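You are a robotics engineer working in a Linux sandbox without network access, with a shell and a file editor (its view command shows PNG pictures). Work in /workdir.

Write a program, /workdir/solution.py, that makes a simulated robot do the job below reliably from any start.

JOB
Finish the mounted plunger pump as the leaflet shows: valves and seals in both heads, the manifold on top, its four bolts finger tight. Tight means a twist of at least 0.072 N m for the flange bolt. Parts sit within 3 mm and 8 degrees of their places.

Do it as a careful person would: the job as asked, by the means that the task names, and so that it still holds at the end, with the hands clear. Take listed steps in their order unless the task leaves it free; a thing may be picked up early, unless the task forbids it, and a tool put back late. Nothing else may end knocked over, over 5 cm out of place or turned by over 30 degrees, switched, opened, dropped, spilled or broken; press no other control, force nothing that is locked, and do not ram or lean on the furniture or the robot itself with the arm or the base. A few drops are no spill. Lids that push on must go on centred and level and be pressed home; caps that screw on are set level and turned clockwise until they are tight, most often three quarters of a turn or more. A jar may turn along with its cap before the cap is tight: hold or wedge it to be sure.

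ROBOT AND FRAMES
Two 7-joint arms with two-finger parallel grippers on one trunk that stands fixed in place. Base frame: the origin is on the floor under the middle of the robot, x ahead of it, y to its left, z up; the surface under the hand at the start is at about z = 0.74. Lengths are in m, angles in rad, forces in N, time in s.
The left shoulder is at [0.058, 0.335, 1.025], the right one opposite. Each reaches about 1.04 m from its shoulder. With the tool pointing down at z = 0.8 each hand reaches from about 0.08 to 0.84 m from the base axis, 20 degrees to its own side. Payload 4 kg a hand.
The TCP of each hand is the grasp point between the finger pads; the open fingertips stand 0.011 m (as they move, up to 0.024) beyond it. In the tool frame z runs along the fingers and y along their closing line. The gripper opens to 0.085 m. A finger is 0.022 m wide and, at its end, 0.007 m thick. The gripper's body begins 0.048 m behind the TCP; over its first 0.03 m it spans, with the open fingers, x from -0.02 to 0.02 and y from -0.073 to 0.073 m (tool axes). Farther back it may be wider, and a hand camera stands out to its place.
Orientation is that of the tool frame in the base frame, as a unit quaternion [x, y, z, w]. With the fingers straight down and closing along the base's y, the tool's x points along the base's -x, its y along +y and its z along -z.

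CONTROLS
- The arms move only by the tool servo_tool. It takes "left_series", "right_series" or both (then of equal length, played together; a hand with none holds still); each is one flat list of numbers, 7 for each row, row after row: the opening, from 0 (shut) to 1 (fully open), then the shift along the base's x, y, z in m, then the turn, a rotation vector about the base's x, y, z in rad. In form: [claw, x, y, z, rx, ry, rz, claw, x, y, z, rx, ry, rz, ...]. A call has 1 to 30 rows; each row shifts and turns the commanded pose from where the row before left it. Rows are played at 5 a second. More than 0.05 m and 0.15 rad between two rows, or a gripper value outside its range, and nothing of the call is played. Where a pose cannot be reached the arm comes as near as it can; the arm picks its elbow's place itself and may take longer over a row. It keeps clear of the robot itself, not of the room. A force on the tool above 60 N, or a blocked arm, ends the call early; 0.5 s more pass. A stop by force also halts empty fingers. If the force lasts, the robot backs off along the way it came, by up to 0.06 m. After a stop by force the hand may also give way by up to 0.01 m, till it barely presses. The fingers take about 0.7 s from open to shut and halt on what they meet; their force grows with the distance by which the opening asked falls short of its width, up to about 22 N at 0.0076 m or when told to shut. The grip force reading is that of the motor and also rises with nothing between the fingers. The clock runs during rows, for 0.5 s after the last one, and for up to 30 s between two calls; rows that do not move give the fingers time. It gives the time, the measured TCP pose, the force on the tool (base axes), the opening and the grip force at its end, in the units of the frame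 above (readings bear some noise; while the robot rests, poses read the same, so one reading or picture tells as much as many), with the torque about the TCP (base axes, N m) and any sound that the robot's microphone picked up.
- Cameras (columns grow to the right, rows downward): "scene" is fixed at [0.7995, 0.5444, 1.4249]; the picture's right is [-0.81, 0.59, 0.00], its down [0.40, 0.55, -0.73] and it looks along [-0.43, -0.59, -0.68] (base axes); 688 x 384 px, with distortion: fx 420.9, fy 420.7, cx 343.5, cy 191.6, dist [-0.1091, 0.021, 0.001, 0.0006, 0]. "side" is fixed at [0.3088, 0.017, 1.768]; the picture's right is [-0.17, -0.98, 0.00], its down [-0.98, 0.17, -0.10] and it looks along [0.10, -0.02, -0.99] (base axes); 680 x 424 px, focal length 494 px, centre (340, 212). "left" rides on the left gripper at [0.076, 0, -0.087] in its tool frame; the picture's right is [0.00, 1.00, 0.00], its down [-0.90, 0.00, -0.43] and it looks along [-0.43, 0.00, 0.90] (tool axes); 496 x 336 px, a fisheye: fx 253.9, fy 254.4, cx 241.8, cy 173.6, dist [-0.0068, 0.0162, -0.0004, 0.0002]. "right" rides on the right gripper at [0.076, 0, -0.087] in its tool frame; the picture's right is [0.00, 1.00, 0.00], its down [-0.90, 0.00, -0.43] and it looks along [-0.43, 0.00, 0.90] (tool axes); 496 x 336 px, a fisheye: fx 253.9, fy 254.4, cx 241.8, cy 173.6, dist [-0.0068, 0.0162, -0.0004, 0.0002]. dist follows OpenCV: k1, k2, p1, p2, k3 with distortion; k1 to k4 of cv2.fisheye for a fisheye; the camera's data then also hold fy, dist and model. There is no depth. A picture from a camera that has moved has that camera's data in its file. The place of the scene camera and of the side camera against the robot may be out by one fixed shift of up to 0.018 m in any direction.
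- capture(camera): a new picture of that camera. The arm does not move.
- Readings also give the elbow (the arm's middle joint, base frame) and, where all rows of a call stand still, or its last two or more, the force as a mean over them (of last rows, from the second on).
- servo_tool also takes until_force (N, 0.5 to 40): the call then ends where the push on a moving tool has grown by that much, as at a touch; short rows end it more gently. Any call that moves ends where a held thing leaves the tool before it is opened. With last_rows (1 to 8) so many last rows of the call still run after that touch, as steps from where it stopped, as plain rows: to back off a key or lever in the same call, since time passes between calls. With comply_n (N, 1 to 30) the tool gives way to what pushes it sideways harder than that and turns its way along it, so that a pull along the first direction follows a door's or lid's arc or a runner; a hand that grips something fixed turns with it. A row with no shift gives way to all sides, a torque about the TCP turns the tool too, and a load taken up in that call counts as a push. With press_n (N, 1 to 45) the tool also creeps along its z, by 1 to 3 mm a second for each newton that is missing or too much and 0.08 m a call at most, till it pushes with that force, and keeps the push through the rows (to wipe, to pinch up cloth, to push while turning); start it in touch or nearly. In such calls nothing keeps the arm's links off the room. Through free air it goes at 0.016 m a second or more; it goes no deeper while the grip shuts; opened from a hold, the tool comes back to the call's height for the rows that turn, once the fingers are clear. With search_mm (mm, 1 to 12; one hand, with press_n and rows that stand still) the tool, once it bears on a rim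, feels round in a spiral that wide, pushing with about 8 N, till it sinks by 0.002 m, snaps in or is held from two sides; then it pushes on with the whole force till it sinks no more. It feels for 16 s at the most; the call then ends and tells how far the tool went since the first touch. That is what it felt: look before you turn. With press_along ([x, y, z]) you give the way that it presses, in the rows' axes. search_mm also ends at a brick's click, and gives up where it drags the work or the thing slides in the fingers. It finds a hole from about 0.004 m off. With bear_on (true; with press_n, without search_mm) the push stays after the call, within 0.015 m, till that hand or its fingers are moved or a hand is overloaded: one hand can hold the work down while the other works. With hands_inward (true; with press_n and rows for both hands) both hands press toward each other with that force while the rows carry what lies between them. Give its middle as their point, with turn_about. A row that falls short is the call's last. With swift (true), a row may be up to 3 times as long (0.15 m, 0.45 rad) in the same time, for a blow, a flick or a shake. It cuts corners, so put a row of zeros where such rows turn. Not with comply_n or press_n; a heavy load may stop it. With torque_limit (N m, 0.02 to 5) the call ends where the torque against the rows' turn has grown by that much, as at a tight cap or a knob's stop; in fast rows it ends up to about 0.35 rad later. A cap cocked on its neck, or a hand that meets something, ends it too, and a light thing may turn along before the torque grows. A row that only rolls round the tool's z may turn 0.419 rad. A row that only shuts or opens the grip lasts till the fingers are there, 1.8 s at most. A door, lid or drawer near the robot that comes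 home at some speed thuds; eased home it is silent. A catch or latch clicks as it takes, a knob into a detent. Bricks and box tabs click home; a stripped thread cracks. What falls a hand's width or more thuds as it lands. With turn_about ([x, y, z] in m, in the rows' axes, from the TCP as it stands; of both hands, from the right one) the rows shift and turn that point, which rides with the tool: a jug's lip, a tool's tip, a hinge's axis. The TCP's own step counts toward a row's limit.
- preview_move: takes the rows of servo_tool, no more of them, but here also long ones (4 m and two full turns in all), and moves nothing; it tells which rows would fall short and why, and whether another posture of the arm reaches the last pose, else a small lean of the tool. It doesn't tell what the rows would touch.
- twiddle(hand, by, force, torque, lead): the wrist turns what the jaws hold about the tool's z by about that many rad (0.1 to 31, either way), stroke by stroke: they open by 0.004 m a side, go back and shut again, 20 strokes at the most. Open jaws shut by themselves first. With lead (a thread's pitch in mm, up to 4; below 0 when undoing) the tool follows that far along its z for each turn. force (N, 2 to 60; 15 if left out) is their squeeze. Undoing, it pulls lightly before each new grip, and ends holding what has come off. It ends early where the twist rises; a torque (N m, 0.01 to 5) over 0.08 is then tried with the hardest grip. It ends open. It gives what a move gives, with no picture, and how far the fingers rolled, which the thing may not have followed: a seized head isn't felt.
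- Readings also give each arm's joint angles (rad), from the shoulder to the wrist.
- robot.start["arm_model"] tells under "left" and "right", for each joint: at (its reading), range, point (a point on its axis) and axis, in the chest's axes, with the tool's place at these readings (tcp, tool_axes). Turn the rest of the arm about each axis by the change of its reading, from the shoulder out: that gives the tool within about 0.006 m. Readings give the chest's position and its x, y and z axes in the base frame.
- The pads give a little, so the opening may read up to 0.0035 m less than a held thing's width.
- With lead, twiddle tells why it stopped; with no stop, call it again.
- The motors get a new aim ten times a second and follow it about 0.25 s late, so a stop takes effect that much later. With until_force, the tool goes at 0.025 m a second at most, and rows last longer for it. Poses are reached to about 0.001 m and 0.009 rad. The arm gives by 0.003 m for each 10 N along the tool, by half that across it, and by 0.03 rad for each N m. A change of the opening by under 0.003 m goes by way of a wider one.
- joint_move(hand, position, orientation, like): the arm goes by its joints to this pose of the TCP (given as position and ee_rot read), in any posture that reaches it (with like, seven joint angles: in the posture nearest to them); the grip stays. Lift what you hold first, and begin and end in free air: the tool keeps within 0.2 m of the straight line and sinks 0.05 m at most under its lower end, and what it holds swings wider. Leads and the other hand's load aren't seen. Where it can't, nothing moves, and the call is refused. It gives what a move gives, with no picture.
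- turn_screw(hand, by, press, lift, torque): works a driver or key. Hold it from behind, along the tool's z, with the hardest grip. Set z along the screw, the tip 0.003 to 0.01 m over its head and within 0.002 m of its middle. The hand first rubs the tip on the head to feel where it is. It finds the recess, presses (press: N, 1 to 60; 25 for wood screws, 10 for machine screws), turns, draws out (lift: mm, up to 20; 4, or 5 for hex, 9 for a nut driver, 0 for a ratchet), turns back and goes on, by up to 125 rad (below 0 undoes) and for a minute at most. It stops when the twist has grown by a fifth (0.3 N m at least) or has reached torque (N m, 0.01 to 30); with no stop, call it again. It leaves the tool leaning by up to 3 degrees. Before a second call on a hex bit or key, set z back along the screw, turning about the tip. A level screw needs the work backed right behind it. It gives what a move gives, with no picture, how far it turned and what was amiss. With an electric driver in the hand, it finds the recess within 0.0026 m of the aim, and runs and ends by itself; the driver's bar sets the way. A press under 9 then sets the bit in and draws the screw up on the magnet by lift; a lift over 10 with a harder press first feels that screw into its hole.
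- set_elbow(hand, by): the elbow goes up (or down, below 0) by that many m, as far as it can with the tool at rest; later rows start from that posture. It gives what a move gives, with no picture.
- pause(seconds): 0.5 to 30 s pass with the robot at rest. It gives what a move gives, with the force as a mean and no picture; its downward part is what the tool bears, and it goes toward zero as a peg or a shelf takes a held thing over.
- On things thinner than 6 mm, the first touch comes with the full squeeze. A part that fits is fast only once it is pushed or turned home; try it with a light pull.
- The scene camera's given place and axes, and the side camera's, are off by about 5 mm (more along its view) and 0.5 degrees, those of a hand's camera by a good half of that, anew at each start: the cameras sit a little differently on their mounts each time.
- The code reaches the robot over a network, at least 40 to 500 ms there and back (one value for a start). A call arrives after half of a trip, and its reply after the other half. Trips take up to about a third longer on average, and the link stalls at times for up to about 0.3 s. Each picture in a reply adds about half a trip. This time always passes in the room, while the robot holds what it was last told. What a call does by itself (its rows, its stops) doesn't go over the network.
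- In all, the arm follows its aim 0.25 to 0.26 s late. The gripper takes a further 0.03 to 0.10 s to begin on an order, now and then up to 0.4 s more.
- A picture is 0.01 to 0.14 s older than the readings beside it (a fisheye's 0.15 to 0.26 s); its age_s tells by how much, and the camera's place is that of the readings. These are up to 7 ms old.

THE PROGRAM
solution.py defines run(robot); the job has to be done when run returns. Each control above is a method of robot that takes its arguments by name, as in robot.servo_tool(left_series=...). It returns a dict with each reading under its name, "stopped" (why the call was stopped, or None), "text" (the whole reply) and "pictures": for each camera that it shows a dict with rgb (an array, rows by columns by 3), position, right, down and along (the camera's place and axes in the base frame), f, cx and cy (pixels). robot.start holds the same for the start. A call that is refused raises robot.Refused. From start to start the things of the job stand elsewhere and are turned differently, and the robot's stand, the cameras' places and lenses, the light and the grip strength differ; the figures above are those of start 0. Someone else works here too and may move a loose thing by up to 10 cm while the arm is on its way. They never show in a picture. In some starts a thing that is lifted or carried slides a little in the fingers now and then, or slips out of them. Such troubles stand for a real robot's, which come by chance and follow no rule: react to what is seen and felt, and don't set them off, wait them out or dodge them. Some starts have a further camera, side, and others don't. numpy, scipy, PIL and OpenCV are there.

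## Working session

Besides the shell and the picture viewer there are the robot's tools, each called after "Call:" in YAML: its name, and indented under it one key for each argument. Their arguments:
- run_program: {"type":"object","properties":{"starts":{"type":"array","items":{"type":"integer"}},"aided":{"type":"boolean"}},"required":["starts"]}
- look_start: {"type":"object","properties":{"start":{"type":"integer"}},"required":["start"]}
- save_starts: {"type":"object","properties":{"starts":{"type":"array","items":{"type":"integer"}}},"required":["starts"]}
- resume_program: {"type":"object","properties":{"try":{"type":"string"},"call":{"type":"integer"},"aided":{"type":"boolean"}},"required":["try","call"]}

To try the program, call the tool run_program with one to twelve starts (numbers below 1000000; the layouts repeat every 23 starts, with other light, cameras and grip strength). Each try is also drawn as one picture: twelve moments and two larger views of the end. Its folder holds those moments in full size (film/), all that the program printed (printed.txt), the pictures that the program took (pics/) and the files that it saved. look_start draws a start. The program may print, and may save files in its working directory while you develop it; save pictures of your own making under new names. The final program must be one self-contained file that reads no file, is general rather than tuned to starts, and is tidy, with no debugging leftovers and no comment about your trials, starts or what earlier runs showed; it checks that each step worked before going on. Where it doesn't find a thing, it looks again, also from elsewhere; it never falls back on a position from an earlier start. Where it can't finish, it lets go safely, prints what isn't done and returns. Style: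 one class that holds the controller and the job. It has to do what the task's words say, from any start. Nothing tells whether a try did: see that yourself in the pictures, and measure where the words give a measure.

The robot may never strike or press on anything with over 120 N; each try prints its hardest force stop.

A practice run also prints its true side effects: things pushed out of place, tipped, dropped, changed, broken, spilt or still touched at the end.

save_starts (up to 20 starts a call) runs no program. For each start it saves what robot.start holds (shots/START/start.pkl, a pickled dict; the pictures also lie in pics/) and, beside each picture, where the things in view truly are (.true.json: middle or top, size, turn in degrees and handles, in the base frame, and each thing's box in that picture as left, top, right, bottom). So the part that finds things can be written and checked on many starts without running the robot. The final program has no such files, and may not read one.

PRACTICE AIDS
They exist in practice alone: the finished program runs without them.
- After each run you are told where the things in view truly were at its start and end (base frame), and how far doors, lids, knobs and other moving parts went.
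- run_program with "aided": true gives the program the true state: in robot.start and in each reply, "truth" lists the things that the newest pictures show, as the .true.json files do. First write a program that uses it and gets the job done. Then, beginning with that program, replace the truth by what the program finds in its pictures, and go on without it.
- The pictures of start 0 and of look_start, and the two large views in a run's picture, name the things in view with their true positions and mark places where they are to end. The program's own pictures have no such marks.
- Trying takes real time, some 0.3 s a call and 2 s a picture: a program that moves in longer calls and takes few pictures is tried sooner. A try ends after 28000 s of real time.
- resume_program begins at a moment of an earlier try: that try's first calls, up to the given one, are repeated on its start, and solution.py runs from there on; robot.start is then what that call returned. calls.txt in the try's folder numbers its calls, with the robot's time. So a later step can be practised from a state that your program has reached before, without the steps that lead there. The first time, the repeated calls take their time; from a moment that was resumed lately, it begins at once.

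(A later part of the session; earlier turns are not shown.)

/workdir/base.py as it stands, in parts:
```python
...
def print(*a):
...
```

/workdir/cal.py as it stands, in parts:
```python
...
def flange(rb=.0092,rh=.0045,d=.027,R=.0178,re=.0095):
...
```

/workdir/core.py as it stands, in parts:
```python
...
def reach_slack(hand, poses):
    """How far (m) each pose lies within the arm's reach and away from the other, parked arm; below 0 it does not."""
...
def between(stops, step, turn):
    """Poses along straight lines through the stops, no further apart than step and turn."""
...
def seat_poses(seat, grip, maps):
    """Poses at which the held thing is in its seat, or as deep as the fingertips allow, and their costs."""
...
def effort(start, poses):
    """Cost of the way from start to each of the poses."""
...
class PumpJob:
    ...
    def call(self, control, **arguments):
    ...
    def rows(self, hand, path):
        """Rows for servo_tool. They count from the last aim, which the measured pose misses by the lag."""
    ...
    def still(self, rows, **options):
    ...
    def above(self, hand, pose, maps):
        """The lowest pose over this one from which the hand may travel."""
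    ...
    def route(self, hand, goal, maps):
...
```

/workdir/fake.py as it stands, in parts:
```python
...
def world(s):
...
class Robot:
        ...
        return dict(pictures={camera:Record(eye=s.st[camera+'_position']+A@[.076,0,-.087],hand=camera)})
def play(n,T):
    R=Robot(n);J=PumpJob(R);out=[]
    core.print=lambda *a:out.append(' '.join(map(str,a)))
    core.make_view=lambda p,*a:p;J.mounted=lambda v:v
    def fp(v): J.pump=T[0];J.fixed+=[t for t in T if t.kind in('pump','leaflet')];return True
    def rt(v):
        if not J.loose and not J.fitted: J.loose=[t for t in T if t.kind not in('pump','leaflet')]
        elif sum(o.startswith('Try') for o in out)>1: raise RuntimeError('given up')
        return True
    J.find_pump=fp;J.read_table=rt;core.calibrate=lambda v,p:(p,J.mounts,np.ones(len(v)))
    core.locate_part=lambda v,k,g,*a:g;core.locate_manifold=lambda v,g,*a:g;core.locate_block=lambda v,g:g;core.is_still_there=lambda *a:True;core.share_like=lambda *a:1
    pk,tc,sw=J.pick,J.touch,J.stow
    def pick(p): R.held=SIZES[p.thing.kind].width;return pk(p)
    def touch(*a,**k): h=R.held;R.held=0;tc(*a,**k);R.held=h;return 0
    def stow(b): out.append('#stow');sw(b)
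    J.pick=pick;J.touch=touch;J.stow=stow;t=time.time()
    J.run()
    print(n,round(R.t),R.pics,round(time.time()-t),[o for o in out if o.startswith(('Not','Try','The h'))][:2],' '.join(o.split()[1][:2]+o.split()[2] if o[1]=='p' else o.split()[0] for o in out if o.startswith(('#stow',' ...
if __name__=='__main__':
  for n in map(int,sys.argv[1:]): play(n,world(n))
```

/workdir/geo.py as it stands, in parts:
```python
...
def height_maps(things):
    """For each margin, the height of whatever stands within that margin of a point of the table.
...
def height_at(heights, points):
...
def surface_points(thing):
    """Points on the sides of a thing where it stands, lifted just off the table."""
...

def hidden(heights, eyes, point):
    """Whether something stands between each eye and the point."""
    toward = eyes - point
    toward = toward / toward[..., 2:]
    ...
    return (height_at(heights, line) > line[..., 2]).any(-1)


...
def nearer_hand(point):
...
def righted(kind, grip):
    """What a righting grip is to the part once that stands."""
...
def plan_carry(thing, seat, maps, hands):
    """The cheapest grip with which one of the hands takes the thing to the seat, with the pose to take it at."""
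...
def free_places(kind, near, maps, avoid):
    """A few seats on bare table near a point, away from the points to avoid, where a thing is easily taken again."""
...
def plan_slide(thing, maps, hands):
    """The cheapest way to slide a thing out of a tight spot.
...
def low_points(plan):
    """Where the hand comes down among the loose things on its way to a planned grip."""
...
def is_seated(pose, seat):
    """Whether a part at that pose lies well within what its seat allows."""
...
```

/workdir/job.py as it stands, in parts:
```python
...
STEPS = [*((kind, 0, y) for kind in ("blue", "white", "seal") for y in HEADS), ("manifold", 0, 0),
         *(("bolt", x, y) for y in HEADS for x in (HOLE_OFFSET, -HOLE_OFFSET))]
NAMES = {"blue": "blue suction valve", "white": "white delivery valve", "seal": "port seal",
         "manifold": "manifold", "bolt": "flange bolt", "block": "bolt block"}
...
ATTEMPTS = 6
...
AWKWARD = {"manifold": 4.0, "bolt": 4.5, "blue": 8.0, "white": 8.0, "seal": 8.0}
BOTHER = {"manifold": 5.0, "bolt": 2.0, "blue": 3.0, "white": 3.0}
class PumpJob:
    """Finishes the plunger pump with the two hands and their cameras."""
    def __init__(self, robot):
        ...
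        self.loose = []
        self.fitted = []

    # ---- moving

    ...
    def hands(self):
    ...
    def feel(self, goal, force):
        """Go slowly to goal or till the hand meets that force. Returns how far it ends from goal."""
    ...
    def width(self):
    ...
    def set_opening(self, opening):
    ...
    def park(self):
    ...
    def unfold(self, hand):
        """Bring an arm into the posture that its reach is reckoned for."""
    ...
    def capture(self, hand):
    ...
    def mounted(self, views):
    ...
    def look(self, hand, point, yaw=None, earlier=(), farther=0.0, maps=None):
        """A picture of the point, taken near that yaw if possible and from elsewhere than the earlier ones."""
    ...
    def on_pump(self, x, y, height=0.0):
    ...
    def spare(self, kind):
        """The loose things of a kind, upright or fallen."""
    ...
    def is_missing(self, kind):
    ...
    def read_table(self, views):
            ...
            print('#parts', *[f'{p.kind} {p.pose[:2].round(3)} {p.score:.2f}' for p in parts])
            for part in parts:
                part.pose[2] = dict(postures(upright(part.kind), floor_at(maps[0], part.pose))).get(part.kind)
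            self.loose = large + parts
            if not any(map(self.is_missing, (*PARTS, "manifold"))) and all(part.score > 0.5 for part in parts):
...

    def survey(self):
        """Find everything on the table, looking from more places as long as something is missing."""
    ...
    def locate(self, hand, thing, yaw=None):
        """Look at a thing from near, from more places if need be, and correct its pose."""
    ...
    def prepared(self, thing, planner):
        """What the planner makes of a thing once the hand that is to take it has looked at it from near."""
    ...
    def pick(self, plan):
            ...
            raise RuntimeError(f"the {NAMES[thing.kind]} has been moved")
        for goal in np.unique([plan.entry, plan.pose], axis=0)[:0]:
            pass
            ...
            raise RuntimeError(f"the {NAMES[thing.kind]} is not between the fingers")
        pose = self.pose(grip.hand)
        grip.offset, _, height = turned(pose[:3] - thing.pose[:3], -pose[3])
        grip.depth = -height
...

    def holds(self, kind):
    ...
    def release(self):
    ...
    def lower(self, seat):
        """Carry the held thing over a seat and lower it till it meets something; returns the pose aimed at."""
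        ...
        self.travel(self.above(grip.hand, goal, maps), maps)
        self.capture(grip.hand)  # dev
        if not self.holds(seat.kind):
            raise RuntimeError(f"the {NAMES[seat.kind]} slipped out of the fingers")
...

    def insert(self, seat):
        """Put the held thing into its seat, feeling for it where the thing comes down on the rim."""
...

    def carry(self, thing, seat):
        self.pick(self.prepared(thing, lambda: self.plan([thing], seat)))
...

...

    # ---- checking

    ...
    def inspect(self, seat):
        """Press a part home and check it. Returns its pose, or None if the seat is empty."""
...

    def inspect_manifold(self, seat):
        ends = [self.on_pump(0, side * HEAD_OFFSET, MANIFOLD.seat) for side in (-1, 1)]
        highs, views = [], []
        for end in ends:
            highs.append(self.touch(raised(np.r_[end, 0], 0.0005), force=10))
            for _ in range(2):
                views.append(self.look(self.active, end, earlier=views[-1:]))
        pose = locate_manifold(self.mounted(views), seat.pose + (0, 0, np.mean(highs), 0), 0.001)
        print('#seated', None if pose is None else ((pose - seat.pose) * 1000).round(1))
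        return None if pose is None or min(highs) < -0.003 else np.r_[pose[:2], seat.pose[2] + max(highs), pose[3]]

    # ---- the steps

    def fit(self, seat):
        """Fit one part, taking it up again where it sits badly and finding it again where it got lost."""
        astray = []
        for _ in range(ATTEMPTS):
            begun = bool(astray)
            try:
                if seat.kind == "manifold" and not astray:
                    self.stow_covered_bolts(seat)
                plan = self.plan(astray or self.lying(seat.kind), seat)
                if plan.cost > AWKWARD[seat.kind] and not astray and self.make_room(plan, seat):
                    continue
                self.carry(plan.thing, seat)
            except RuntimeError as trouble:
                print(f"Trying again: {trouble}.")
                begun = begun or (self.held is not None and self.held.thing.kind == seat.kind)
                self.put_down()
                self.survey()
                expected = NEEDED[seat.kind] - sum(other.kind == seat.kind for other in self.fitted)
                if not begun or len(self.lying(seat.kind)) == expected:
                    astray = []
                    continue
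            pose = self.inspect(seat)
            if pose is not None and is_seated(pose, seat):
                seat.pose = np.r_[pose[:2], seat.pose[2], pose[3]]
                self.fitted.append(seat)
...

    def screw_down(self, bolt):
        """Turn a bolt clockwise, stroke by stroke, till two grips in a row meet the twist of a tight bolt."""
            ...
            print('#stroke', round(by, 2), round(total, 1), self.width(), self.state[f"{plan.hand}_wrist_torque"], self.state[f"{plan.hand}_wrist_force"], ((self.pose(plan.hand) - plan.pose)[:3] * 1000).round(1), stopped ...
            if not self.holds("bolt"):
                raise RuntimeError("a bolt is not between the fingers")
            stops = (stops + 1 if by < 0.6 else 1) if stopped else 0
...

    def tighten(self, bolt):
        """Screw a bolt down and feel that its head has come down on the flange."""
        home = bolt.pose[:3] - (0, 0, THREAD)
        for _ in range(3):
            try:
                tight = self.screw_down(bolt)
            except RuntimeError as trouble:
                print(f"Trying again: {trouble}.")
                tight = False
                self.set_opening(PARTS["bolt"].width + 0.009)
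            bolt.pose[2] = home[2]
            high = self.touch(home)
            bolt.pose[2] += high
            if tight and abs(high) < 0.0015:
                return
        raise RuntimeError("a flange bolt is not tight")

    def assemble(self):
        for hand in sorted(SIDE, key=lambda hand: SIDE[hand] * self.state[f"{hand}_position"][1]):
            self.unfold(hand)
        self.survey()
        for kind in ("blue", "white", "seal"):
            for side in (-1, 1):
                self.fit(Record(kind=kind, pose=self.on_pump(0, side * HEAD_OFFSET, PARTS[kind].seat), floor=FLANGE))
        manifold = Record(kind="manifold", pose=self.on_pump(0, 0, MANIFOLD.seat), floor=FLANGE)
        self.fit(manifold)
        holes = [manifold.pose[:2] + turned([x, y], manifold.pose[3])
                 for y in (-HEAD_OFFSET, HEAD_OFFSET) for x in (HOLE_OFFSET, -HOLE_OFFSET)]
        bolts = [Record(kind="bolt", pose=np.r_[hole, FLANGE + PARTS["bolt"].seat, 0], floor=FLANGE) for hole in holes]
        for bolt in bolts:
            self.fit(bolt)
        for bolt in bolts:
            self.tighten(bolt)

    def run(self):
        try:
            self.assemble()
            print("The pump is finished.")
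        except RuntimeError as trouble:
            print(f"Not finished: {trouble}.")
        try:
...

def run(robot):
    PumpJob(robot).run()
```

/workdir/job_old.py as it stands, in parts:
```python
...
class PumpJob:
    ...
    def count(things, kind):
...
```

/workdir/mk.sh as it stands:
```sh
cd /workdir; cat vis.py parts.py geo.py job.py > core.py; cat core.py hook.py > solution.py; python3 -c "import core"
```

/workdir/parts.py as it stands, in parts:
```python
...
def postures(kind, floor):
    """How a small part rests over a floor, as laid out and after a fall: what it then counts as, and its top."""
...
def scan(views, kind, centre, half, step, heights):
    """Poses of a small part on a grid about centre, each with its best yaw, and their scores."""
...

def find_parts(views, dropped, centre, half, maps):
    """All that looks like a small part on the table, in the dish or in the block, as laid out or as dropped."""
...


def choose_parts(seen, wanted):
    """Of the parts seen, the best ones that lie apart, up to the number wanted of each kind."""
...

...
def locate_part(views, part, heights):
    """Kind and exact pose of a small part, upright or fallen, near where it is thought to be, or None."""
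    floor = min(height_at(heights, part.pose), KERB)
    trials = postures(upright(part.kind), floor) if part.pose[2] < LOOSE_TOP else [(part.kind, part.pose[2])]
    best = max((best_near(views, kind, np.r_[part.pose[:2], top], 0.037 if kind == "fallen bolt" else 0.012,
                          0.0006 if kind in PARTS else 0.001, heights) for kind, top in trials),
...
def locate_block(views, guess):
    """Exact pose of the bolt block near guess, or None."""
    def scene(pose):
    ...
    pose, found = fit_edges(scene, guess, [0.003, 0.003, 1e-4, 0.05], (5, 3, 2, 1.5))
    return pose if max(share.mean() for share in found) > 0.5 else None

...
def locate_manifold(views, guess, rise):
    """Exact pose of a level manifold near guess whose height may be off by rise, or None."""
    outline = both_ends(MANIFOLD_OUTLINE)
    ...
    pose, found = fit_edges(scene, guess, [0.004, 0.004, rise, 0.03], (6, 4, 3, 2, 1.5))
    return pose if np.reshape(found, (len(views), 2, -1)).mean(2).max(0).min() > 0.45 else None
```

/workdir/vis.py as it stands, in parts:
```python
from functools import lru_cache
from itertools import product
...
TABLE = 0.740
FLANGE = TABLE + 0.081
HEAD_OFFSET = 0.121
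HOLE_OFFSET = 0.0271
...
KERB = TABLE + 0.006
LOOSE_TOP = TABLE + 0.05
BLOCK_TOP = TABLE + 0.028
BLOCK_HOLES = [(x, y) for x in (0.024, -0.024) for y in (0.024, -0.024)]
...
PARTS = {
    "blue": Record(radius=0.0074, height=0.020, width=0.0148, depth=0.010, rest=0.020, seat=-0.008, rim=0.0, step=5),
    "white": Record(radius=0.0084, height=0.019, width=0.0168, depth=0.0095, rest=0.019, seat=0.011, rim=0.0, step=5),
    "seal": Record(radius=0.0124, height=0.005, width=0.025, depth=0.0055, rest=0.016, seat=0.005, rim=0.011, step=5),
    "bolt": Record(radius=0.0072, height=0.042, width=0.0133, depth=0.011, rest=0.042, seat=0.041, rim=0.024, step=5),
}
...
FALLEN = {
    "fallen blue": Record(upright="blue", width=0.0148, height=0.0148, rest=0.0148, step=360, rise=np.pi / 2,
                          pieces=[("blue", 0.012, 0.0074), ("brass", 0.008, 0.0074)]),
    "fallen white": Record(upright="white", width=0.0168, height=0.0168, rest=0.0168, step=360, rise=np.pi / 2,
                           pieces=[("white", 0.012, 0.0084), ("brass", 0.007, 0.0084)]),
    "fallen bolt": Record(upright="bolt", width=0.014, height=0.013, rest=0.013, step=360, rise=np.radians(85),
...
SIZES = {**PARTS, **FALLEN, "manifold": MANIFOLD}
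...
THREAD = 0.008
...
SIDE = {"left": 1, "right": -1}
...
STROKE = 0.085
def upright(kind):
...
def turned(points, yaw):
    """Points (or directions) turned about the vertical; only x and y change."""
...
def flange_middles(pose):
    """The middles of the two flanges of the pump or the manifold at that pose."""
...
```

```bash
cd /workdir && cat > ed.py <<'EOF'
def sub(s,a,b):
    assert s.count(a)==1,(s.count(a),a)
    return s.replace(a,b)
def cut(s,a,b,new):
    i=s.index(a);j=s.index(b,i) if b else len(s)
    return s[:i]+new+s[j:]
class F:
    def __init__(s,n): s.n=n
    def __enter__(s): s.s=open(s.n).read();return s
    def sub(s,a,b): s.s=sub(s.s,a,b)
    def cut(s,a,b,new): s.s=cut(s.s,a,b,new)
    def __exit__(s,t,*a):
        if t is None: open(s.n,'w').write(s.s)
EOF
python3 - <<'EOF'
from ed import *
with F('parts.py') as f:
    f.cut('def find_parts','def choose_parts','''def floor_at(heights, point):
    """The height of what a small part rests on there: the table, the dish or the bottom of the block's holes."""
    return min(height_at(heights, point), KERB)


def find_parts(views, dropped, centre, half, maps):
    """All that looks like a small part on the table, in the dish or in the block, as laid out or as dropped."""
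    seen = []
    for part in PARTS:
        kind, top = postures(part, TABLE + 0.001)[dropped]
        poses, scores = scan(views, kind, (*centre, top), half, 0.0012, maps[0])
        ground = height_at(maps[7 if kind == "fallen bolt" else 0], poses)
        scores *= (ground < KERB) | ((kind == "bolt") & (np.abs(ground - BLOCK_TOP) < 0.001))
        scores *= 1.3 if kind in ("fallen blue", "fallen white") else 1
        window = 61 if kind == "fallen bolt" else 9
        tops = (scores > 0.45) & (scores == cv2.dilate(scores, np.ones((window, window))))
        for pose, score in zip(poses[tops], scores[tops]):
            _, pose[2] = postures(part, floor_at(maps[0], pose))[dropped]
            seen.append(Record(kind=kind, pose=pose, score=score))
    return seen


''')
    f.sub('''    floor = min(height_at(heights, part.pose), KERB)
    trials = postures(upright(part.kind), floor) if part.pose[2] < LOOSE_TOP else [(part.kind, part.pose[2])]
''','''    trials = (postures(upright(part.kind), floor_at(heights, part.pose)) if part.pose[2] < LOOSE_TOP
              else [(part.kind, part.pose[2])])
''')
    f.sub('"""Exact pose of the bolt block near guess, or None."""','"""The bolt block with its exact pose near guess, or None."""')
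    f.sub('return pose if max(share.mean() for share in found) > 0.5 else None','return Record(kind="block", pose=pose) if max(share.mean() for share in found) > 0.5 else None')
    f.sub('"""Exact pose of a level manifold near guess whose height may be off by rise, or None."""','"""The level manifold with its exact pose near guess, whose height may be off by rise, or None."""')
    f.sub('''    return pose if np.reshape(found, (len(views), 2, -1)).mean(2).max(0).min() > 0.45 else None''','''    shares = np.reshape(found, (len(views), 2, -1)).mean(2)
    return Record(kind="manifold", pose=pose) if shares.max(0).min() > 0.45 else None''')
    f.sub('"""Kind and exact pose of a small part, upright or fallen, near where it is thought to be, or None."""','"""A small part, upright or fallen, with its exact pose near where it is thought to be, or None."""')
with F('job.py') as f:
    f.sub('''            for part in parts:
                part.pose[2] = dict(postures(upright(part.kind), floor_at(maps[0], part.pose))).get(part.kind)
''','')
    f.cut('        for goal in np.unique','        pose = self.pose(grip.hand)\n        grip.offset','''        way = [plan.pose] if np.allclose(plan.entry, plan.pose) else [plan.entry, plan.pose]
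        arrived = all(np.linalg.norm(self.feel(goal, 4)) < 0.003 for goal in way)
        if arrived:
            self.set_opening(0.0)
        print('#at pick', ((self.pose(grip.hand) - plan.pose) * 1000).round(1), self.width())
        if not (arrived and self.holds(thing.kind)):
            self.set_opening(grip.opening)
            self.feel(np.r_[plan.entry[:2], self.pose(grip.hand)[2:]], 15)
            raise RuntimeError(f"the {NAMES[thing.kind]} is not between the fingers")
''')
    f.cut('    def carry(','    # ---- checking','''    def carry(self, plan):
        """Take a thing to its seat as planned; a fallen one is stood up on the way if the seat is for an upright one."""
        thing, seat = plan.thing, plan.seat
        self.pick(plan)
        if thing.kind != seat.kind:
            plan.grip = righted(thing.kind, plan.grip)
            thing.kind, thing.pose = seat.kind, seat.pose
        if seat.floor > TABLE:
            self.insert(seat)
        else:
            self.lower(seat)
            self.release()

    def put_down(self):
        """Free the hand after a mishap: what it still holds goes back where it came from."""
        if self.held and self.holds(self.held.thing.kind):
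            thing = self.held.thing
            self.lower(Record(kind=thing.kind, pose=thing.pose, floor=TABLE))
            self.loose.append(thing)
        self.held = None
        if self.opening[self.active] == 0:
            self.set_opening(min(self.width() + 0.007, STROKE))

    def slide(self, thing):
        """Draw a thing out of a tight spot without lifting it."""
        plan = self.prepared(thing, lambda: plan_slide(thing, self.maps(thing), self.hands()))
        self.pick(plan)
        start = self.pose(self.active)
        self.feel(start + (*plan.shift[:2], 0.0007, 0, 0), 15)
        thing.pose = thing.pose + (*(self.pose(self.active) - start)[:2], 0, 0)
        print('#slid', plan.shift, thing.pose)
        self.release()
        self.loose.append(thing)

    def places(self, thing, kind, avoid=()):
        """Seats at which a thing can wait as that kind: a bolt in the block's empty holes, others on bare table."""
        if kind != "bolt":
            return free_places(kind, thing.pose, self.maps(thing), avoid)
        holes = [np.r_[block.pose[:2] + turned(hole, block.pose[3]), BLOCK_TOP + 0.02, 0]
                 for block in self.spare("block") for hole in BLOCK_HOLES]
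        return [Record(kind="bolt", pose=hole, floor=BLOCK_TOP) for hole in holes
                if all(np.linalg.norm((bolt.pose - hole)[:2]) > 0.01 for bolt in self.spare("bolt"))]

    def put_away(self, thing, kind, avoid=()):
        """Move a thing to where it waits as that kind, easy to take and clear of the points to avoid."""
        for block in self.spare("block") if kind == "bolt" else []:
            self.locate(nearer_hand(block.pose), block)
        places = self.places(thing, kind, avoid)
        if not places:
            raise RuntimeError(f"there is no place to put the {NAMES[thing.kind]}")
        plan = self.prepared(thing, lambda: self.plan([thing], places))
        self.carry(plan)
        thing.pose = plan.seat.pose
        self.loose.append(thing)

    def stand_up(self, part):
        """Stand a fallen part up, after laying it out afresh if the hand cannot get at it on the slant."""
        kind = upright(part.kind)
        if all(self.plan([part], [place]).cost > 11 for place in self.places(part, kind)):
            self.put_away(part, part.kind)
        self.put_away(part, kind)

    def make_room(self, plan):
        """Ease an awkward grip by moving other things away or sliding the thing aside; returns whether it did."""
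        def easiest(gone):
            maps = self.maps(thing, *gone)
            return min(plan_carry(thing, plan.seat, maps, self.hands()), plan_slide(thing, maps, self.hands()),
                       key=lambda way: way.cost)

        thing = plan.thing
        movable = [other for other in self.loose if other is not thing and other.kind in BOTHER
                   and other.pose[2] < TABLE + 0.045 and gap_between(thing, other) < 0.12]
        gone, best = movable, easiest(movable)
        for other in sorted(movable, key=lambda other: -BOTHER[other.kind]):
            fewer = [each for each in gone if each is not other]
            trial = easiest(fewer)
            if trial.cost <= best.cost + BOTHER[other.kind]:
                gone, best = fewer, trial
        print('#room', round(plan.cost, 1), round(best.cost, 1), [other.kind for other in gone], hasattr(best, "shift"))
        if best.cost + sum(BOTHER[other.kind] for other in gone) >= plan.cost:
            return False
        for other in gone:
            self.put_away(other, other.kind, low_points(best))
        if hasattr(best, "shift"):
            self.slide(thing)
        return True

    def stow_covered_bolts(self, manifold_seat):
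        """Stand those bolts in the block that the fitted manifold would hang over."""
        hole = Record(kind="bolt", pose=self.on_pump(HOLE_OFFSET, -HEAD_OFFSET, PARTS["bolt"].seat), floor=FLANGE)
        later = height_maps([*self.fixed, *self.spare("block"), manifold_seat])
        for bolt in self.spare("bolt"):
            cost = plan_carry(bolt, hole, later, self.hands()).cost
            if cost > AWKWARD["bolt"] and any(self.plan([bolt], [place]).cost < cost - 1
                                              for place in self.places(bolt, "bolt")):
                self.put_away(bolt, "bolt")

    def fetch(self, seat):
        """Bring the part that is easiest to take to a seat on the pump."""
        def planner():
            return self.plan([thing], [seat])

        if not self.spare(seat.kind):
            raise RuntimeError(f"no {NAMES[seat.kind]} is to be seen")
        if seat.kind == "manifold":
            self.stow_covered_bolts(seat)
        thing = self.plan(self.spare(seat.kind), [seat]).thing
        plan = self.prepared(thing, planner)
        if thing.kind in FALLEN:
            self.stand_up(thing)
            plan = self.prepared(thing, planner)
        elif plan.cost > AWKWARD[seat.kind] and self.make_room(plan):
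            plan = self.prepared(thing, planner)
        self.carry(plan)

''')
    f.cut('    def inspect_manifold','    def screw_down','''    def inspect_manifold(self, seat):
        highs, views = [], []
        for end in flange_middles(seat.pose):
            highs.append(self.touch(end + (0, 0, 0.0005), force=10))
            for _ in range(2):
                views.append(self.look(self.active, end, earlier=views[-1:]))
        found = locate_manifold(self.mounted(views), seat.pose + (0, 0, np.mean(highs), 0), 0.001)
        print('#seated', None if found is None else ((found.pose - seat.pose) * 1000).round(1))
        if found is None or min(highs) < -0.003:
            return None
        return np.r_[found.pose[:2], seat.pose[2] + max(highs), found.pose[3]]

    # ---- the steps

    def fit(self, kind, x, y):
        """Fit a part at that place of the pump, a bolt at that place of the manifold; one that sits badly is reset."""
        base = next(thing.pose for thing in self.fixed + self.fitted
                    if thing.kind == ("manifold" if kind == "bolt" else "pump"))
        pose = np.r_[base[:2] + turned([x, y], base[3]), FLANGE + SIZES[kind].seat, base[3]]
        seat = Record(kind=kind, pose=pose, floor=FLANGE)
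        pose = self.inspect(seat) if self.is_missing(kind) else None
        if pose is None:
            self.fetch(seat)
            pose = self.inspect(seat)
        for _ in range(2):
            if pose is not None and not is_seated(pose, seat):
                print(f"Trying again: the {NAMES[kind]} sits badly.")
                astray = Record(kind=kind, pose=pose)
                self.loose.append(astray)
                self.carry(self.prepared(astray, partial(self.plan, [astray], [seat])))
                pose = self.inspect(seat)
        if pose is None or not is_seated(pose, seat):
            raise RuntimeError(f"the {NAMES[kind]} is not in its seat")
        seat.pose = np.r_[pose[:2], seat.pose[2], pose[3]]
        self.fitted.append(seat)

''')
    f.sub('''            if not self.holds("bolt"):
                raise''','''            if not self.holds("bolt"):
                raise''')
    f.cut('    def tighten(','def run(robot)','''    def tighten(self, bolt):
        """Screw a bolt down and feel that its head has come down on the flange."""
        home = FLANGE + PARTS["bolt"].seat - THREAD
        for _ in range(3):
            twisted = self.screw_down(bolt)
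            bolt.pose[2] = home
            bolt.pose[2] += self.touch(bolt.pose[:3])
            if twisted and abs(bolt.pose[2] - home) < 0.0015:
                self.tight.append(bolt)
                return
        raise RuntimeError("a flange bolt is not tight")

    def persist(self, step, *arguments):
        """Do a step. After a mishap, free the hand, look the table over anew and do it again."""
        for _ in range(ATTEMPTS):
            try:
                if self.unsure:
                    self.put_down()
                    self.survey()
                    self.unsure = False
                return step(*arguments)
            except RuntimeError as trouble:
                print(f"Trouble: {trouble}.")
                self.unsure = True
        raise RuntimeError("too many attempts at one step")

    def assemble(self):
        for hand in sorted(SIDE, key=lambda hand: SIDE[hand] * self.state[f"{hand}_position"][1]):
            self.unfold(hand)
        for step in STEPS:
            self.persist(self.fit, *step)
        for bolt in self.fitted[-self.BOLTS:]:
            self.persist(self.tighten, bolt)

    def run(self):
        try:
            self.assemble()
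            print("The pump is finished.")
        except RuntimeError as trouble:
            unfitted = ", ".join(NAMES[kind] for kind, *_ in STEPS[len(self.fitted):]) or "nothing"
            print(f"Not finished ({trouble}). Still to fit: {unfitted}. Bolts not tight: {4 - len(self.tight)}.")
        try:
            self.put_down()
            self.park()
        except RuntimeError as trouble:
            print(f"The hand is not clear: {trouble}.")


''')
    f.sub('''        for bolt in self.fitted[-self.BOLTS:]:
''','''        for bolt in [seat for seat in self.fitted if seat.kind == "bolt"]:
''')
    f.sub('''        self.fitted = []
''','''        self.fitted = []
        self.tight = []
''')
    f.sub('''        self.capture(grip.hand)  # dev
        if not self.holds(seat.kind)''','''        if not self.holds(seat.kind)''')
with F('vis.py') as f:
    f.sub('import lru_cache','import lru_cache, partial')
with F('geo.py') as f:
    f.sub('''def hidden(heights''','''def gap_between(thing, other):
    """About how far apart two things are."""
    return np.linalg.norm(surface_points(thing)[:, None] - surface_points(other), axis=-1).min()


def hidden(heights''')
EOF
sh mk.sh
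python3 - <<'EOF'
from ed import *
with F('fake.py') as f:
    f.cut('def play','if __name__','''def play(n,T,log=False):
    R=Robot(n);J=PumpJob(R);out=[]
    core.print=lambda *a:out.append(' '.join(map(str,a)))
    core.make_view=lambda p,*a:p;J.mounted=lambda v:v
    def fp(v): J.pump=T[0];J.fixed+=[t for t in T if t.kind in('pump','leaflet')]+[Record(kind="edges", pose=J.on_pump(0, 0, KERB - FLANGE))];return True
    def rt(v):
        if not J.loose and not J.fitted: J.loose=[t for t in T if t.kind not in('pump','leaflet')]
        return True
    J.find_pump=fp;J.read_table=rt;core.calibrate=lambda v,p:(p,J.mounts,np.ones(len(v)));core.ATTEMPTS=1
    core.locate_part=lambda v,p,*a:p;core.locate_manifold=lambda v,g,*a:Record(kind='manifold',pose=g);core.locate_block=lambda v,g:Record(kind='block',pose=g);core.is_still_there=lambda *a:True;core.share_like=lambda *a:1
    pk,tc,sw=J.pick,J.touch,J.put_away
    def pick(p): R.held=SIZES[p.thing.kind].width;return pk(p)
    def touch(*a,**k): h=R.held;R.held=0;tc(*a,**k);R.held=h;return 0
    def stow(b,k,*a): out.append('#away:'+k.replace(' ','_'));sw(b,k,*a);out.append(f'#put {b.pose.round(3)}')
    J.pick=pick;J.touch=touch;J.put_away=stow;t=time.time()
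    J.run()
    if log: print('\\n'.join(o for o in out if o.startswith(('#plan','#put','#room','#slid'))))
    print(n,round(R.t),R.pics,round(time.time()-t),[o for o in out if o.startswith(('Tro','Try','The h'))][:2],' '.join(o.split()[1][:2]+o.split()[2] if o[1]=='p' else o if o[1]=='r' else o.split()[0] for o in out if o.startswith(('#away','#slid','#room')) or o.startswith('#plan') and float(o.split()[2])>2.5),[o.split()[-2] for o in out if o.startswith('#strokes')],flush=True)
''')
    f.sub('play(n,world(n))','play(n,world(n),len(sys.argv)==2)')
EOF
export OMP_NUM_THREADS=1; timeout 500 python3 fake.py 1 > f0.txt 2>&1 & timeout 500 python3 fake.py 0 2 3 > f1.txt 2>&1; wait; cat f0.txt f1.txt
```

```text
#plan blue 0.09 [ 0.409  0.047  0.75  -1.78   0.   ] right t0.000 t1.571 o0.000 d0.010 o0.029 c0.000
#plan blue 0.79 [ 0.772  0.237  0.75   2.391 -0.14 ] left t-0.140 t1.571 o0.000 d0.010 o0.029 c0.698
#plan white 1.39 [ 0.787  0.336  0.75   2.443 -0.262] left t-0.262 t1.571 o0.000 d0.009 o0.031 c1.309
#room inf 7.6 ['manifold', 'bolt'] True
#plan manifold 3.62 [ 0.487 -0.031  0.75  -1.588 -0.384] right t-0.384 t-1.571 o0.046 d0.014 o0.029 c2.400
#put [0.608 0.194 0.764 5.236]
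#plan bolt 5.53 [ 0.568 -0.105  0.771 -2.269  0.   ] right t0.000 t1.571 o0.005 d0.011 o0.027 c1.000
#put [ 0.629 -0.324  0.788 -3.84 ]
#plan white 7.54 [ 0.562 -0.064  0.752 -2.356 -1.117] right t-1.117 t0.000 o0.002 d0.007 o0.022 c6.660
#slid [-0.02828427 -0.02828427  0.        ] [ 0.53471573 -0.09128427  0.759      -1.6231562 ]
#plan white 0.09 [ 0.535 -0.091  0.75   3.438  0.   ] left t0.000 t1.571 o0.000 d0.009 o0.031 c0.000
#plan seal 2.69 [ 0.592  0.308  0.75   2.618 -0.262] left t-0.262 t1.571 o0.000 d0.005 o0.039 c1.309
#plan seal 1.09 [0.58  0.353 0.75  3.927 0.   ] left t0.000 t1.571 o0.000 d0.005 o0.039 c0.000
#plan manifold 0.9 [ 0.575  0.175  0.75  -2.618 -0.14 ] right t-0.140 t-1.571 o0.038 d0.014 o0.029 c0.698
#plan bolt 0.63 [ 0.629 -0.324  0.777 -1.222  0.   ] right t0.000 t1.571 o0.000 d0.011 o0.027 c0.000
#plan bolt 0.07 [ 0.555 -0.187  0.771 -1.257  0.   ] right t0.000 t1.571 o0.000 d0.011 o0.027 c0.000
#plan bolt 0.63 [ 0.417 -0.058  0.771  3.543  0.   ] left t0.000 t1.571 o0.000 d0.011 o0.027 c0.000
#plan bolt 1.39 [ 0.612 -0.181  0.771 -1.937 -0.262] right t-0.262 t1.571 o0.000 d0.011 o0.027 c1.309
1 624 74 204 [] #room inf 7.6 ['manifold', 'bolt'] True #away:manifold ma3.62 #away:bolt bo5.53 wh7.54 #slid se2.69 ['3.14', '3.14', '3.14', '3.14']
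0 520 61 34 []  ['3.14', '3.14', '3.14', '3.14']
2 568 66 62 [] bl6.11 se2.7 #away:bolt bo2.67 ['3.14', '3.14', '3.14', '3.14']
3 497 61 65 [] bo4.43 ['3.14', '3.14', '3.14', '3.14']
```

```bash
cd /workdir && cat > drop.py <<'EOF'

_lower=PumpJob.lower
def _dropping(self,seat):
    if not hasattr(self,'rng'):
        self.rng=np.random.default_rng(int(abs(self.state['left_position'][0])*1e5));self.dropped=set()
    if self.pump.pose[0]<.66 and seat.floor==FLANGE and seat.kind in PARTS and seat.kind not in self.dropped:
        self.dropped.add(seat.kind)
        grip,maps=self.held.grip,self.maps()
        poses,costs=seat_poses(seat,grip,maps);goal=poses[np.argmin(np.minimum(costs,20)+effort(self.pose(grip.hand),poses)+100*(reach_slack(grip.hand,poses)<0))]
        stops=self.route(grip.hand,self.above(grip.hand,goal,maps),maps)
        path=np.vstack(between([self.pose(grip.hand),*np.repeat(stops,3,axis=0)],.04,.135))[:30]
        k=self.rng.integers(3,6);rows=self.rows(grip.hand,path[:k+3]);rows[k:,0]=(SIZES[seat.kind].width+.004)/STROKE
        self.call("servo_tool",**{grip.hand+"_series":rows.ravel().tolist()});self.still(3)
        print('#drop',seat.kind,k,path[min(k,len(path)-1)].round(3))
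    return _lower(self,seat)
PumpJob.lower=_dropping
EOF
cat core.py drop.py hook.py > solution.py; export OMP_NUM_THREADS=1; (python3 fake.py 4 5 6 7 8 9 10 11 12 > f0.txt 2>&1 &) ; (python3 fake.py 13 14 15 16 17 18 19 20 21 22 > f1.txt 2>&1 &)
```

```text
(no output)
```

Call:
run_program:
  starts: [300,323,299,304,306,308,312,319]
  aided: true

```text
start 300: the program ran to its end; ended at 794 s after 298 calls; force stops 0; side effects: none; picture: runs/018_start300/film.png
truly, at the start (base frame, m): blue suction valve middle [0.773, 0.236, 0.75], turned -48.0 degrees; white delivery valve middle [0.787, 0.335, 0.75], turned 95.0 degrees; black port seal middle [0.592, 0.308, 0.753], turned -75.0 degrees; blue suction valve middle [0.409, 0.047, 0.75], turned -2.0 degrees; white delivery valve middle [0.563, -0.063, 0.75], turned -93.0 degrees; black port seal middle [0.58, 0.353, 0.753], turned -75.0 degrees; delivery manifold middle [0.488, -0.001, 0.764], turned -91.0 degrees; flange bolt middle [0.554, -0.187, 0.761], turned 48.0 degrees; flange bolt middle [0.417, -0.059, 0.761], turned -97.0 degrees; flange bolt middle [0.612, -0.181, 0.761], turned -111.0 degrees; flange bolt middle [0.571, -0.101, 0.761], turned -90.0 degrees; drilled bolt block middle [0.605, -0.3, 0.754], turned -90.0 degrees; red valve dish middle [0.548, 0.32, 0.746], turned -75.0 degrees
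truly, at the end (base frame, m): blue suction valve middle [0.675, 0.121, 0.803], turned -50.0 degrees; white delivery valve middle [0.675, -0.121, 0.822], turned 73.0 degrees; black port seal middle [0.592, 0.308, 0.753], turned -75.0 degrees; blue suction valve middle [0.675, -0.121, 0.803], turned -2.0 degrees; white delivery valve middle [0.563, -0.063, 0.75], turned -93.0 degrees; black port seal middle [0.58, 0.353, 0.753], turned -75.0 degrees; delivery manifold middle [0.488, -0.001, 0.764], turned -91.0 degrees; flange bolt middle [0.554, -0.187, 0.761], turned 48.0 degrees; flange bolt middle [0.417, -0.059, 0.761], turned -97.0 degrees; flange bolt middle [0.612, -0.181, 0.761], turned -111.0 degrees; flange bolt middle [0.571, -0.101, 0.761], turned -90.0 degrees; red valve dish middle [0.548, 0.32, 0.746], turned -75.0 degrees; drilled bolt block middle [0.605, -0.3, 0.754], turned -90.0 degrees
[  789.6] Not finished (too many attempts at one step). Still to fit: white delivery valve, port seal, port seal, manifold, flange bolt, flange bolt, flange bolt, flange bolt. Bolts not tight: 4.

start 323: the program ran to its end; ended at 706 s after 291 calls; force stops 0; side effects: none; picture: runs/018_start323/film.png
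truly, at the start (base frame, m): blue suction valve middle [0.773, 0.236, 0.75], turned -48.0 degrees; white delivery valve middle [0.787, 0.335, 0.75], turned 95.0 degrees; black port seal middle [0.592, 0.308, 0.753], turned -75.0 degrees; blue suction valve middle [0.409, 0.047, 0.75], turned -2.0 degrees; white delivery valve middle [0.563, -0.063, 0.75], turned -93.0 degrees; black port seal middle [0.58, 0.353, 0.753], turned -75.0 degrees; delivery manifold middle [0.488, -0.001, 0.764], turned -91.0 degrees; flange bolt middle [0.554, -0.187, 0.761], turned 48.0 degrees; flange bolt middle [0.417, -0.059, 0.761], turned -97.0 degrees; flange bolt middle [0.612, -0.181, 0.761], turned -111.0 degrees; flange bolt middle [0.571, -0.101, 0.761], turned -90.0 degrees; red valve dish middle [0.548, 0.32, 0.746], turned -75.0 degrees; drilled bolt block middle [0.605, -0.3, 0.754], turned -90.0 degrees
truly, at the end (base frame, m): blue suction valve middle [0.675, 0.121, 0.803], turned -62.0 degrees; white delivery valve middle [0.675, -0.121, 0.822], turned 73.0 degrees; black port seal middle [0.592, 0.308, 0.753], turned -75.0 degrees; blue suction valve middle [0.675, -0.121, 0.803], turned -6.0 degrees; white delivery valve middle [0.563, -0.063, 0.75], turned -93.0 degrees; black port seal middle [0.58, 0.353, 0.753], turned -75.0 degrees; delivery manifold middle [0.488, -0.001, 0.764], turned -91.0 degrees; flange bolt middle [0.554, -0.187, 0.761], turned 48.0 degrees; flange bolt middle [0.417, -0.059, 0.761], turned -97.0 degrees; flange bolt middle [0.612, -0.181, 0.761], turned -111.0 degrees; flange bolt middle [0.571, -0.101, 0.761], turned -90.0 degrees; red valve dish middle [0.548, 0.32, 0.746], turned -75.0 degrees; drilled bolt block middle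 [0.605, -0.3, 0.754], turned -90.0 degrees
[  702.4] Not finished (too many attempts at one step). Still to fit: white delivery valve, port seal, port seal, manifold, flange bolt, flange bolt, flange bolt, flange bolt. Bolts not tight: 4.

start 299: the program ran to its end; ended at 836 s after 287 calls; force stops 0; side effects: none; picture: runs/018_start299/film.png
truly, at the start (base frame, m): blue suction valve middle [0.552, 0.252, 0.75], turned 137.0 degrees; white delivery valve middle [0.609, 0.136, 0.75], turned -58.0 degrees; black port seal middle [0.47, 0.291, 0.753], turned -95.0 degrees; blue suction valve middle [0.306, 0.046, 0.75], turned -126.0 degrees; white delivery valve middle [0.354, 0.091, 0.75], turned 103.0 degrees; black port seal middle [0.474, 0.336, 0.753], turned -95.0 degrees; delivery manifold middle [0.335, -0.17, 0.764], turned -95.0 degrees; flange bolt middle [0.527, -0.222, 0.761], turned 31.0 degrees; flange bolt middle [0.634, -0.094, 0.761], turned 6.0 degrees; flange bolt middle [0.655, -0.04, 0.761], turned 166.0 degrees; flange bolt middle [0.49, -0.155, 0.761], turned -121.0 degrees; red valve dish middle [0.433, 0.317, 0.746], turned -95.0 degrees; drilled bolt block middle [0.455, -0.25, 0.754], turned -90.0 degrees; pump leaflet middle [0.81, -0.043, 0.873], turned -91.0 degrees
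truly, at the end (base frame, m): blue suction valve middle [0.525, -0.071, 0.803], turned 134.0 degrees; white delivery valve middle [0.609, 0.136, 0.75], turned -58.0 degrees; black port seal middle [0.47, 0.291, 0.753], turned -95.0 degrees; blue suction valve middle [0.353, 0.064, 0.748], turned 116.0 degrees; white delivery valve middle [0.354, 0.092, 0.75], turned 106.0 degrees; black port seal middle [0.474, 0.336, 0.753], turned -95.0 degrees; delivery manifold middle [0.335, -0.17, 0.764], turned -95.0 degrees; flange bolt middle [0.527, -0.222, 0.761], turned 31.0 degrees; flange bolt middle [0.634, -0.094, 0.761], turned 6.0 degrees; flange bolt middle [0.655, -0.04, 0.761], turned 166.0 degrees; flange bolt middle [0.49, -0.155, 0.761], turned -121.0 degrees; red valve dish middle [0.433, 0.317, 0.746], turned -95.0 degrees; drilled bolt block middle [0.455, -0.25, 0.754], turned -90.0 degrees
[  827.6] Not finished (too many attempts at one step). Still to fit: blue suction valve, white delivery valve, white delivery valve, port seal, port seal, manifold, flange bolt, flange bolt, flange bolt, flange bolt. Bolts not tight: 4.

start 304: the program ran to its end; ended at 860 s after 334 calls; force stops 0; side effects: none; picture: runs/018_start304/film.png
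truly, at the start (base frame, m): blue suction valve middle [0.408, 0.131, 0.75], turned -76.0 degrees; white delivery valve middle [0.547, 0.23, 0.75], turned -83.0 degrees; black port seal middle [0.485, 0.267, 0.753], turned -90.0 degrees; blue suction valve middle [0.415, 0.165, 0.75], turned 96.0 degrees; white delivery valve middle [0.514, 0.172, 0.75], turned 115.0 degrees; black port seal middle [0.485, 0.313, 0.753], turned -90.0 degrees; delivery manifold middle [0.299, 0.066, 0.764], turned -88.0 degrees; flange bolt middle [0.337, -0.194, 0.761], turned -11.0 degrees; flange bolt middle [0.445, -0.154, 0.761], turned 57.0 degrees; flange bolt middle [0.574, -0.197, 0.761], turned -133.0 degrees; flange bolt middle [0.308, -0.423, 0.761], turned -63.0 degrees; drilled bolt block middle [0.455, -0.3, 0.754], turned -90.0 degrees; red valve dish middle [0.445, 0.29, 0.746], turned -90.0 degrees; pump leaflet middle [0.75, 0.118, 0.873], turned -110.0 degrees
truly, at the end (base frame, m): blue suction valve middle [0.405, 0.144, 0.748], turned 5.0 degrees; white delivery valve middle [0.547, 0.23, 0.75], turned -83.0 degrees; black port seal middle [0.485, 0.267, 0.753], turned -90.0 degrees; blue suction valve middle [0.525, -0.121, 0.803], turned 90.0 degrees; white delivery valve middle [0.514, 0.172, 0.75], turned 115.0 degrees; black port seal middle [0.485, 0.313, 0.753], turned -90.0 degrees; delivery manifold middle [0.299, 0.066, 0.764], turned -88.0 degrees; flange bolt middle [0.337, -0.194, 0.761], turned -11.0 degrees; flange bolt middle [0.445, -0.154, 0.761], turned 57.0 degrees; flange bolt middle [0.574, -0.197, 0.761], turned -133.0 degrees; flange bolt middle [0.308, -0.423, 0.761], turned -63.0 degrees; drilled bolt block middle [0.455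, -0.3, 0.754], turned -90.0 degrees; red valve dish middle [0.445, 0.29, 0.746], turned -90.0 degrees
[  854.4] Not finished (too many attempts at one step). Still to fit: blue suction valve, white delivery valve, white delivery valve, port seal, port seal, manifold, flange bolt, flange bolt, flange bolt, flange bolt. Bolts not tight: 4.

start 306: the program ran to its end; ended at 1326 s after 474 calls; force stops 0; side effects: none; picture: runs/018_start306/film.png
truly, at the start (base frame, m): blue suction valve middle [0.545, 0.405, 0.75], turned -56.0 degrees; white delivery valve middle [0.514, 0.15, 0.75], turned 47.0 degrees; black port seal middle [0.595, 0.269, 0.753], turned -94.0 degrees; blue suction valve middle [0.584, 0.152, 0.75], turned -62.0 degrees; white delivery valve middle [0.52, 0.096, 0.75], turned 133.0 degrees; black port seal middle [0.598, 0.315, 0.753], turned -94.0 degrees; delivery manifold middle [0.393, 0.02, 0.764], turned -91.0 degrees; flange bolt middle [0.524, -0.116, 0.761], turned 42.0 degrees; flange bolt middle [0.471, -0.361, 0.761], turned -110.0 degrees; flange bolt middle [0.472, -0.041, 0.761], turned 123.0 degrees; flange bolt middle [0.522, -0.169, 0.761], turned -132.0 degrees; drilled bolt block middle [0.555, -0.3, 0.754], turned -90.0 degrees; red valve dish middle [0.556, 0.295, 0.746], turned -94.0 degrees
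truly, at the end (base frame, m): blue suction valve middle [0.746, 0.596, 0.747], turned -122.0 degrees; white delivery valve middle [0.514, 0.15, 0.75], turned 47.0 degrees; black port seal middle [0.595, 0.269, 0.753], turned -94.0 degrees; blue suction valve middle [0.625, -0.121, 0.803], turned -63.0 degrees; white delivery valve middle [0.52, 0.096, 0.75], turned 133.0 degrees; black port seal middle [0.598, 0.315, 0.753], turned -94.0 degrees; delivery manifold middle [0.393, 0.02, 0.764], turned -91.0 degrees; flange bolt middle [0.524, -0.116, 0.761], turned 42.0 degrees; flange bolt middle [0.471, -0.361, 0.761], turned -110.0 degrees; flange bolt middle [0.472, -0.041, 0.761], turned 123.0 degrees; flange bolt middle [0.522, -0.169, 0.761], turned -132.0 degrees; drilled bolt block middle [0.555, -0.3, 0.754], turned -90.0 degrees; red valve dish middle [0.556, 0.295, 0.746], turned -94.0 degrees
[ 1320.4] Not finished (too many attempts at one step). Still to fit: blue suction valve, white delivery valve, white delivery valve, port seal, port seal, manifold, flange bolt, flange bolt, flange bolt, flange bolt. Bolts not tight: 4.

start 308: the program ran to its end; ended at 753 s after 352 calls; force stops 0; side effects: none; picture: runs/018_start308/film.png
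truly, at the start (base frame, m): blue suction valve middle [0.563, 0.335, 0.75], turned 141.0 degrees; white delivery valve middle [0.336, 0.325, 0.75], turned -168.0 degrees; black port seal middle [0.485, 0.317, 0.753], turned -90.0 degrees; blue suction valve middle [0.371, 0.085, 0.75], turned -31.0 degrees; white delivery valve middle [0.396, 0.492, 0.75], turned -109.0 degrees; black port seal middle [0.485, 0.363, 0.753], turned -90.0 degrees; delivery manifold middle [0.288, 0.11, 0.764], turned -91.0 degrees; flange bolt middle [0.408, -0.045, 0.761], turned 49.0 degrees; flange bolt middle [0.552, -0.233, 0.761], turned 37.0 degrees; flange bolt middle [0.356, -0.174, 0.761], turned -62.0 degrees; flange bolt middle [0.527, -0.315, 0.761], turned 110.0 degrees; red valve dish middle [0.445, 0.34, 0.746], turned -90.0 degrees; drilled bolt block middle [0.455, -0.25, 0.754], turned -90.0 degrees; pump leaflet middle [0.763, 0.127, 0.873], turned -106.0 degrees
truly, at the end (base frame, m): blue suction valve middle [0.605, 0.414, 0.747], turned 152.0 degrees; white delivery valve middle [0.336, 0.325, 0.75], turned -168.0 degrees; black port seal middle [0.485, 0.317, 0.753], turned -90.0 degrees; blue suction valve middle [0.525, -0.071, 0.803], turned -33.0 degrees; white delivery valve middle [0.396, 0.492, 0.75], turned -109.0 degrees; black port seal middle [0.485, 0.363, 0.753], turned -90.0 degrees; delivery manifold middle [0.288, 0.11, 0.764], turned -91.0 degrees; flange bolt middle [0.408, -0.045, 0.761], turned 49.0 degrees; flange bolt middle [0.552, -0.233, 0.761], turned 37.0 degrees; flange bolt middle [0.356, -0.174, 0.761], turned -62.0 degrees; flange bolt middle [0.527, -0.315, 0.761], turned 110.0 degrees; red valve dish middle [0.445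, 0.34, 0.746], turned -90.0 degrees; drilled bolt block middle [0.455, -0.25, 0.754], turned -90.0 degrees
[  747.4] Not finished (too many attempts at one step). Still to fit: blue suction valve, white delivery valve, white delivery valve, port seal, port seal, manifold, flange bolt, flange bolt, flange bolt, flange bolt. Bolts not tight: 4.

start 312: the program ran to its end; ended at 825 s after 330 calls; force stops 0; side effects: none; picture: runs/018_start312/film.png
truly, at the start (base frame, m): blue suction valve middle [0.412, 0.119, 0.75], turned 78.0 degrees; white delivery valve middle [0.519, 0.14, 0.75], turned -177.0 degrees; black port seal middle [0.478, 0.243, 0.753], turned -88.0 degrees; blue suction valve middle [0.46, 0.12, 0.75], turned -100.0 degrees; white delivery valve middle [0.646, 0.2, 0.75], turned 123.0 degrees; black port seal middle [0.476, 0.289, 0.753], turned -88.0 degrees; delivery manifold middle [0.318, -0.037, 0.764], turned 85.0 degrees; flange bolt middle [0.553, -0.305, 0.761], turned 3.0 degrees; flange bolt middle [0.349, -0.269, 0.761], turned -106.0 degrees; flange bolt middle [0.426, -0.161, 0.761], turned -85.0 degrees; flange bolt middle [0.589, -0.405, 0.761], turned -14.0 degrees; red valve dish middle [0.438, 0.265, 0.746], turned -88.0 degrees; drilled bolt block middle [0.455, -0.35, 0.754], turned -90.0 degrees; pump leaflet middle [0.738, -0.102, 0.873], turned -73.0 degrees
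truly, at the end (base frame, m): blue suction valve middle [0.372, 0.193, 0.747], turned 50.0 degrees; white delivery valve middle [0.519, 0.14, 0.75], turned -177.0 degrees; black port seal middle [0.478, 0.243, 0.753], turned -88.0 degrees; blue suction valve middle [0.525, -0.171, 0.803], turned -99.0 degrees; white delivery valve middle [0.646, 0.2, 0.75], turned 123.0 degrees; black port seal middle [0.476, 0.289, 0.753], turned -88.0 degrees; delivery manifold middle [0.318, -0.037, 0.764], turned 85.0 degrees; flange bolt middle [0.553, -0.305, 0.761], turned 3.0 degrees; flange bolt middle [0.349, -0.269, 0.761], turned -106.0 degrees; flange bolt middle [0.426, -0.161, 0.761], turned -85.0 degrees; flange bolt middle [0.589, -0.405, 0.761], turned -14.0 degrees; drilled bolt block middle [0.455, -0.35, 0.754], turned -90.0 degrees; red valve dish middle [0.438, 0.265, 0.746], turned -88.0 degrees
[  818.2] Not finished (too many attempts at one step). Still to fit: blue suction valve, white delivery valve, white delivery valve, port seal, port seal, manifold, flange bolt, flange bolt, flange bolt, flange bolt. Bolts not tight: 4.

start 319: the program ran to its end; ended at 801 s after 349 calls; force stops 0; side effects: none; picture: runs/018_start319/film.png
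truly, at the start (base frame, m): blue suction valve middle [0.399, 0.356, 0.75], turned 66.0 degrees; white delivery valve middle [0.418, 0.24, 0.75], turned -60.0 degrees; black port seal middle [0.555, 0.345, 0.753], turned -91.0 degrees; blue suction valve middle [0.487, 0.243, 0.75], turned -134.0 degrees; white delivery valve middle [0.35, 0.344, 0.75], turned -86.0 degrees; black port seal middle [0.556, 0.391, 0.753], turned -91.0 degrees; delivery manifold middle [0.352, 0.135, 0.764], turned -91.0 degrees; flange bolt middle [0.485, -0.03, 0.761], turned -171.0 degrees; flange bolt middle [0.42, -0.142, 0.761], turned -121.0 degrees; flange bolt middle [0.38, -0.123, 0.761], turned -5.0 degrees; flange bolt middle [0.44, -0.105, 0.761], turned 155.0 degrees; red valve dish middle [0.515, 0.369, 0.746], turned -91.0 degrees; pump leaflet middle [0.77, 0.203, 0.873], turned -76.0 degrees; drilled bolt block middle [0.505, -0.2, 0.754], turned -90.0 degrees
truly, at the end (base frame, m): blue suction valve middle [0.388, 0.493, 0.747], turned -30.0 degrees; white delivery valve middle [0.418, 0.24, 0.75], turned -60.0 degrees; black port seal middle [0.555, 0.345, 0.753], turned -91.0 degrees; blue suction valve middle [0.575, -0.021, 0.803], turned -136.0 degrees; white delivery valve middle [0.35, 0.344, 0.75], turned -86.0 degrees; black port seal middle [0.556, 0.391, 0.753], turned -91.0 degrees; delivery manifold middle [0.352, 0.135, 0.764], turned -91.0 degrees; flange bolt middle [0.485, -0.03, 0.761], turned -171.0 degrees; flange bolt middle [0.42, -0.142, 0.761], turned -121.0 degrees; flange bolt middle [0.38, -0.123, 0.761], turned -5.0 degrees; flange bolt middle [0.44, -0.105, 0.761], turned 155.0 degrees; red valve dish middle [0.515, 0.369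, 0.746], turned -91.0 degrees; drilled bolt block middle [0.505, -0.2, 0.754], turned -90.0 degrees
[  796.7] Not finished (too many attempts at one step). Still to fit: blue suction valve, white delivery valve, white delivery valve, port seal, port seal, manifold, flange bolt, flange bolt, flange bolt, flange bolt. Bolts not tight: 4.
```

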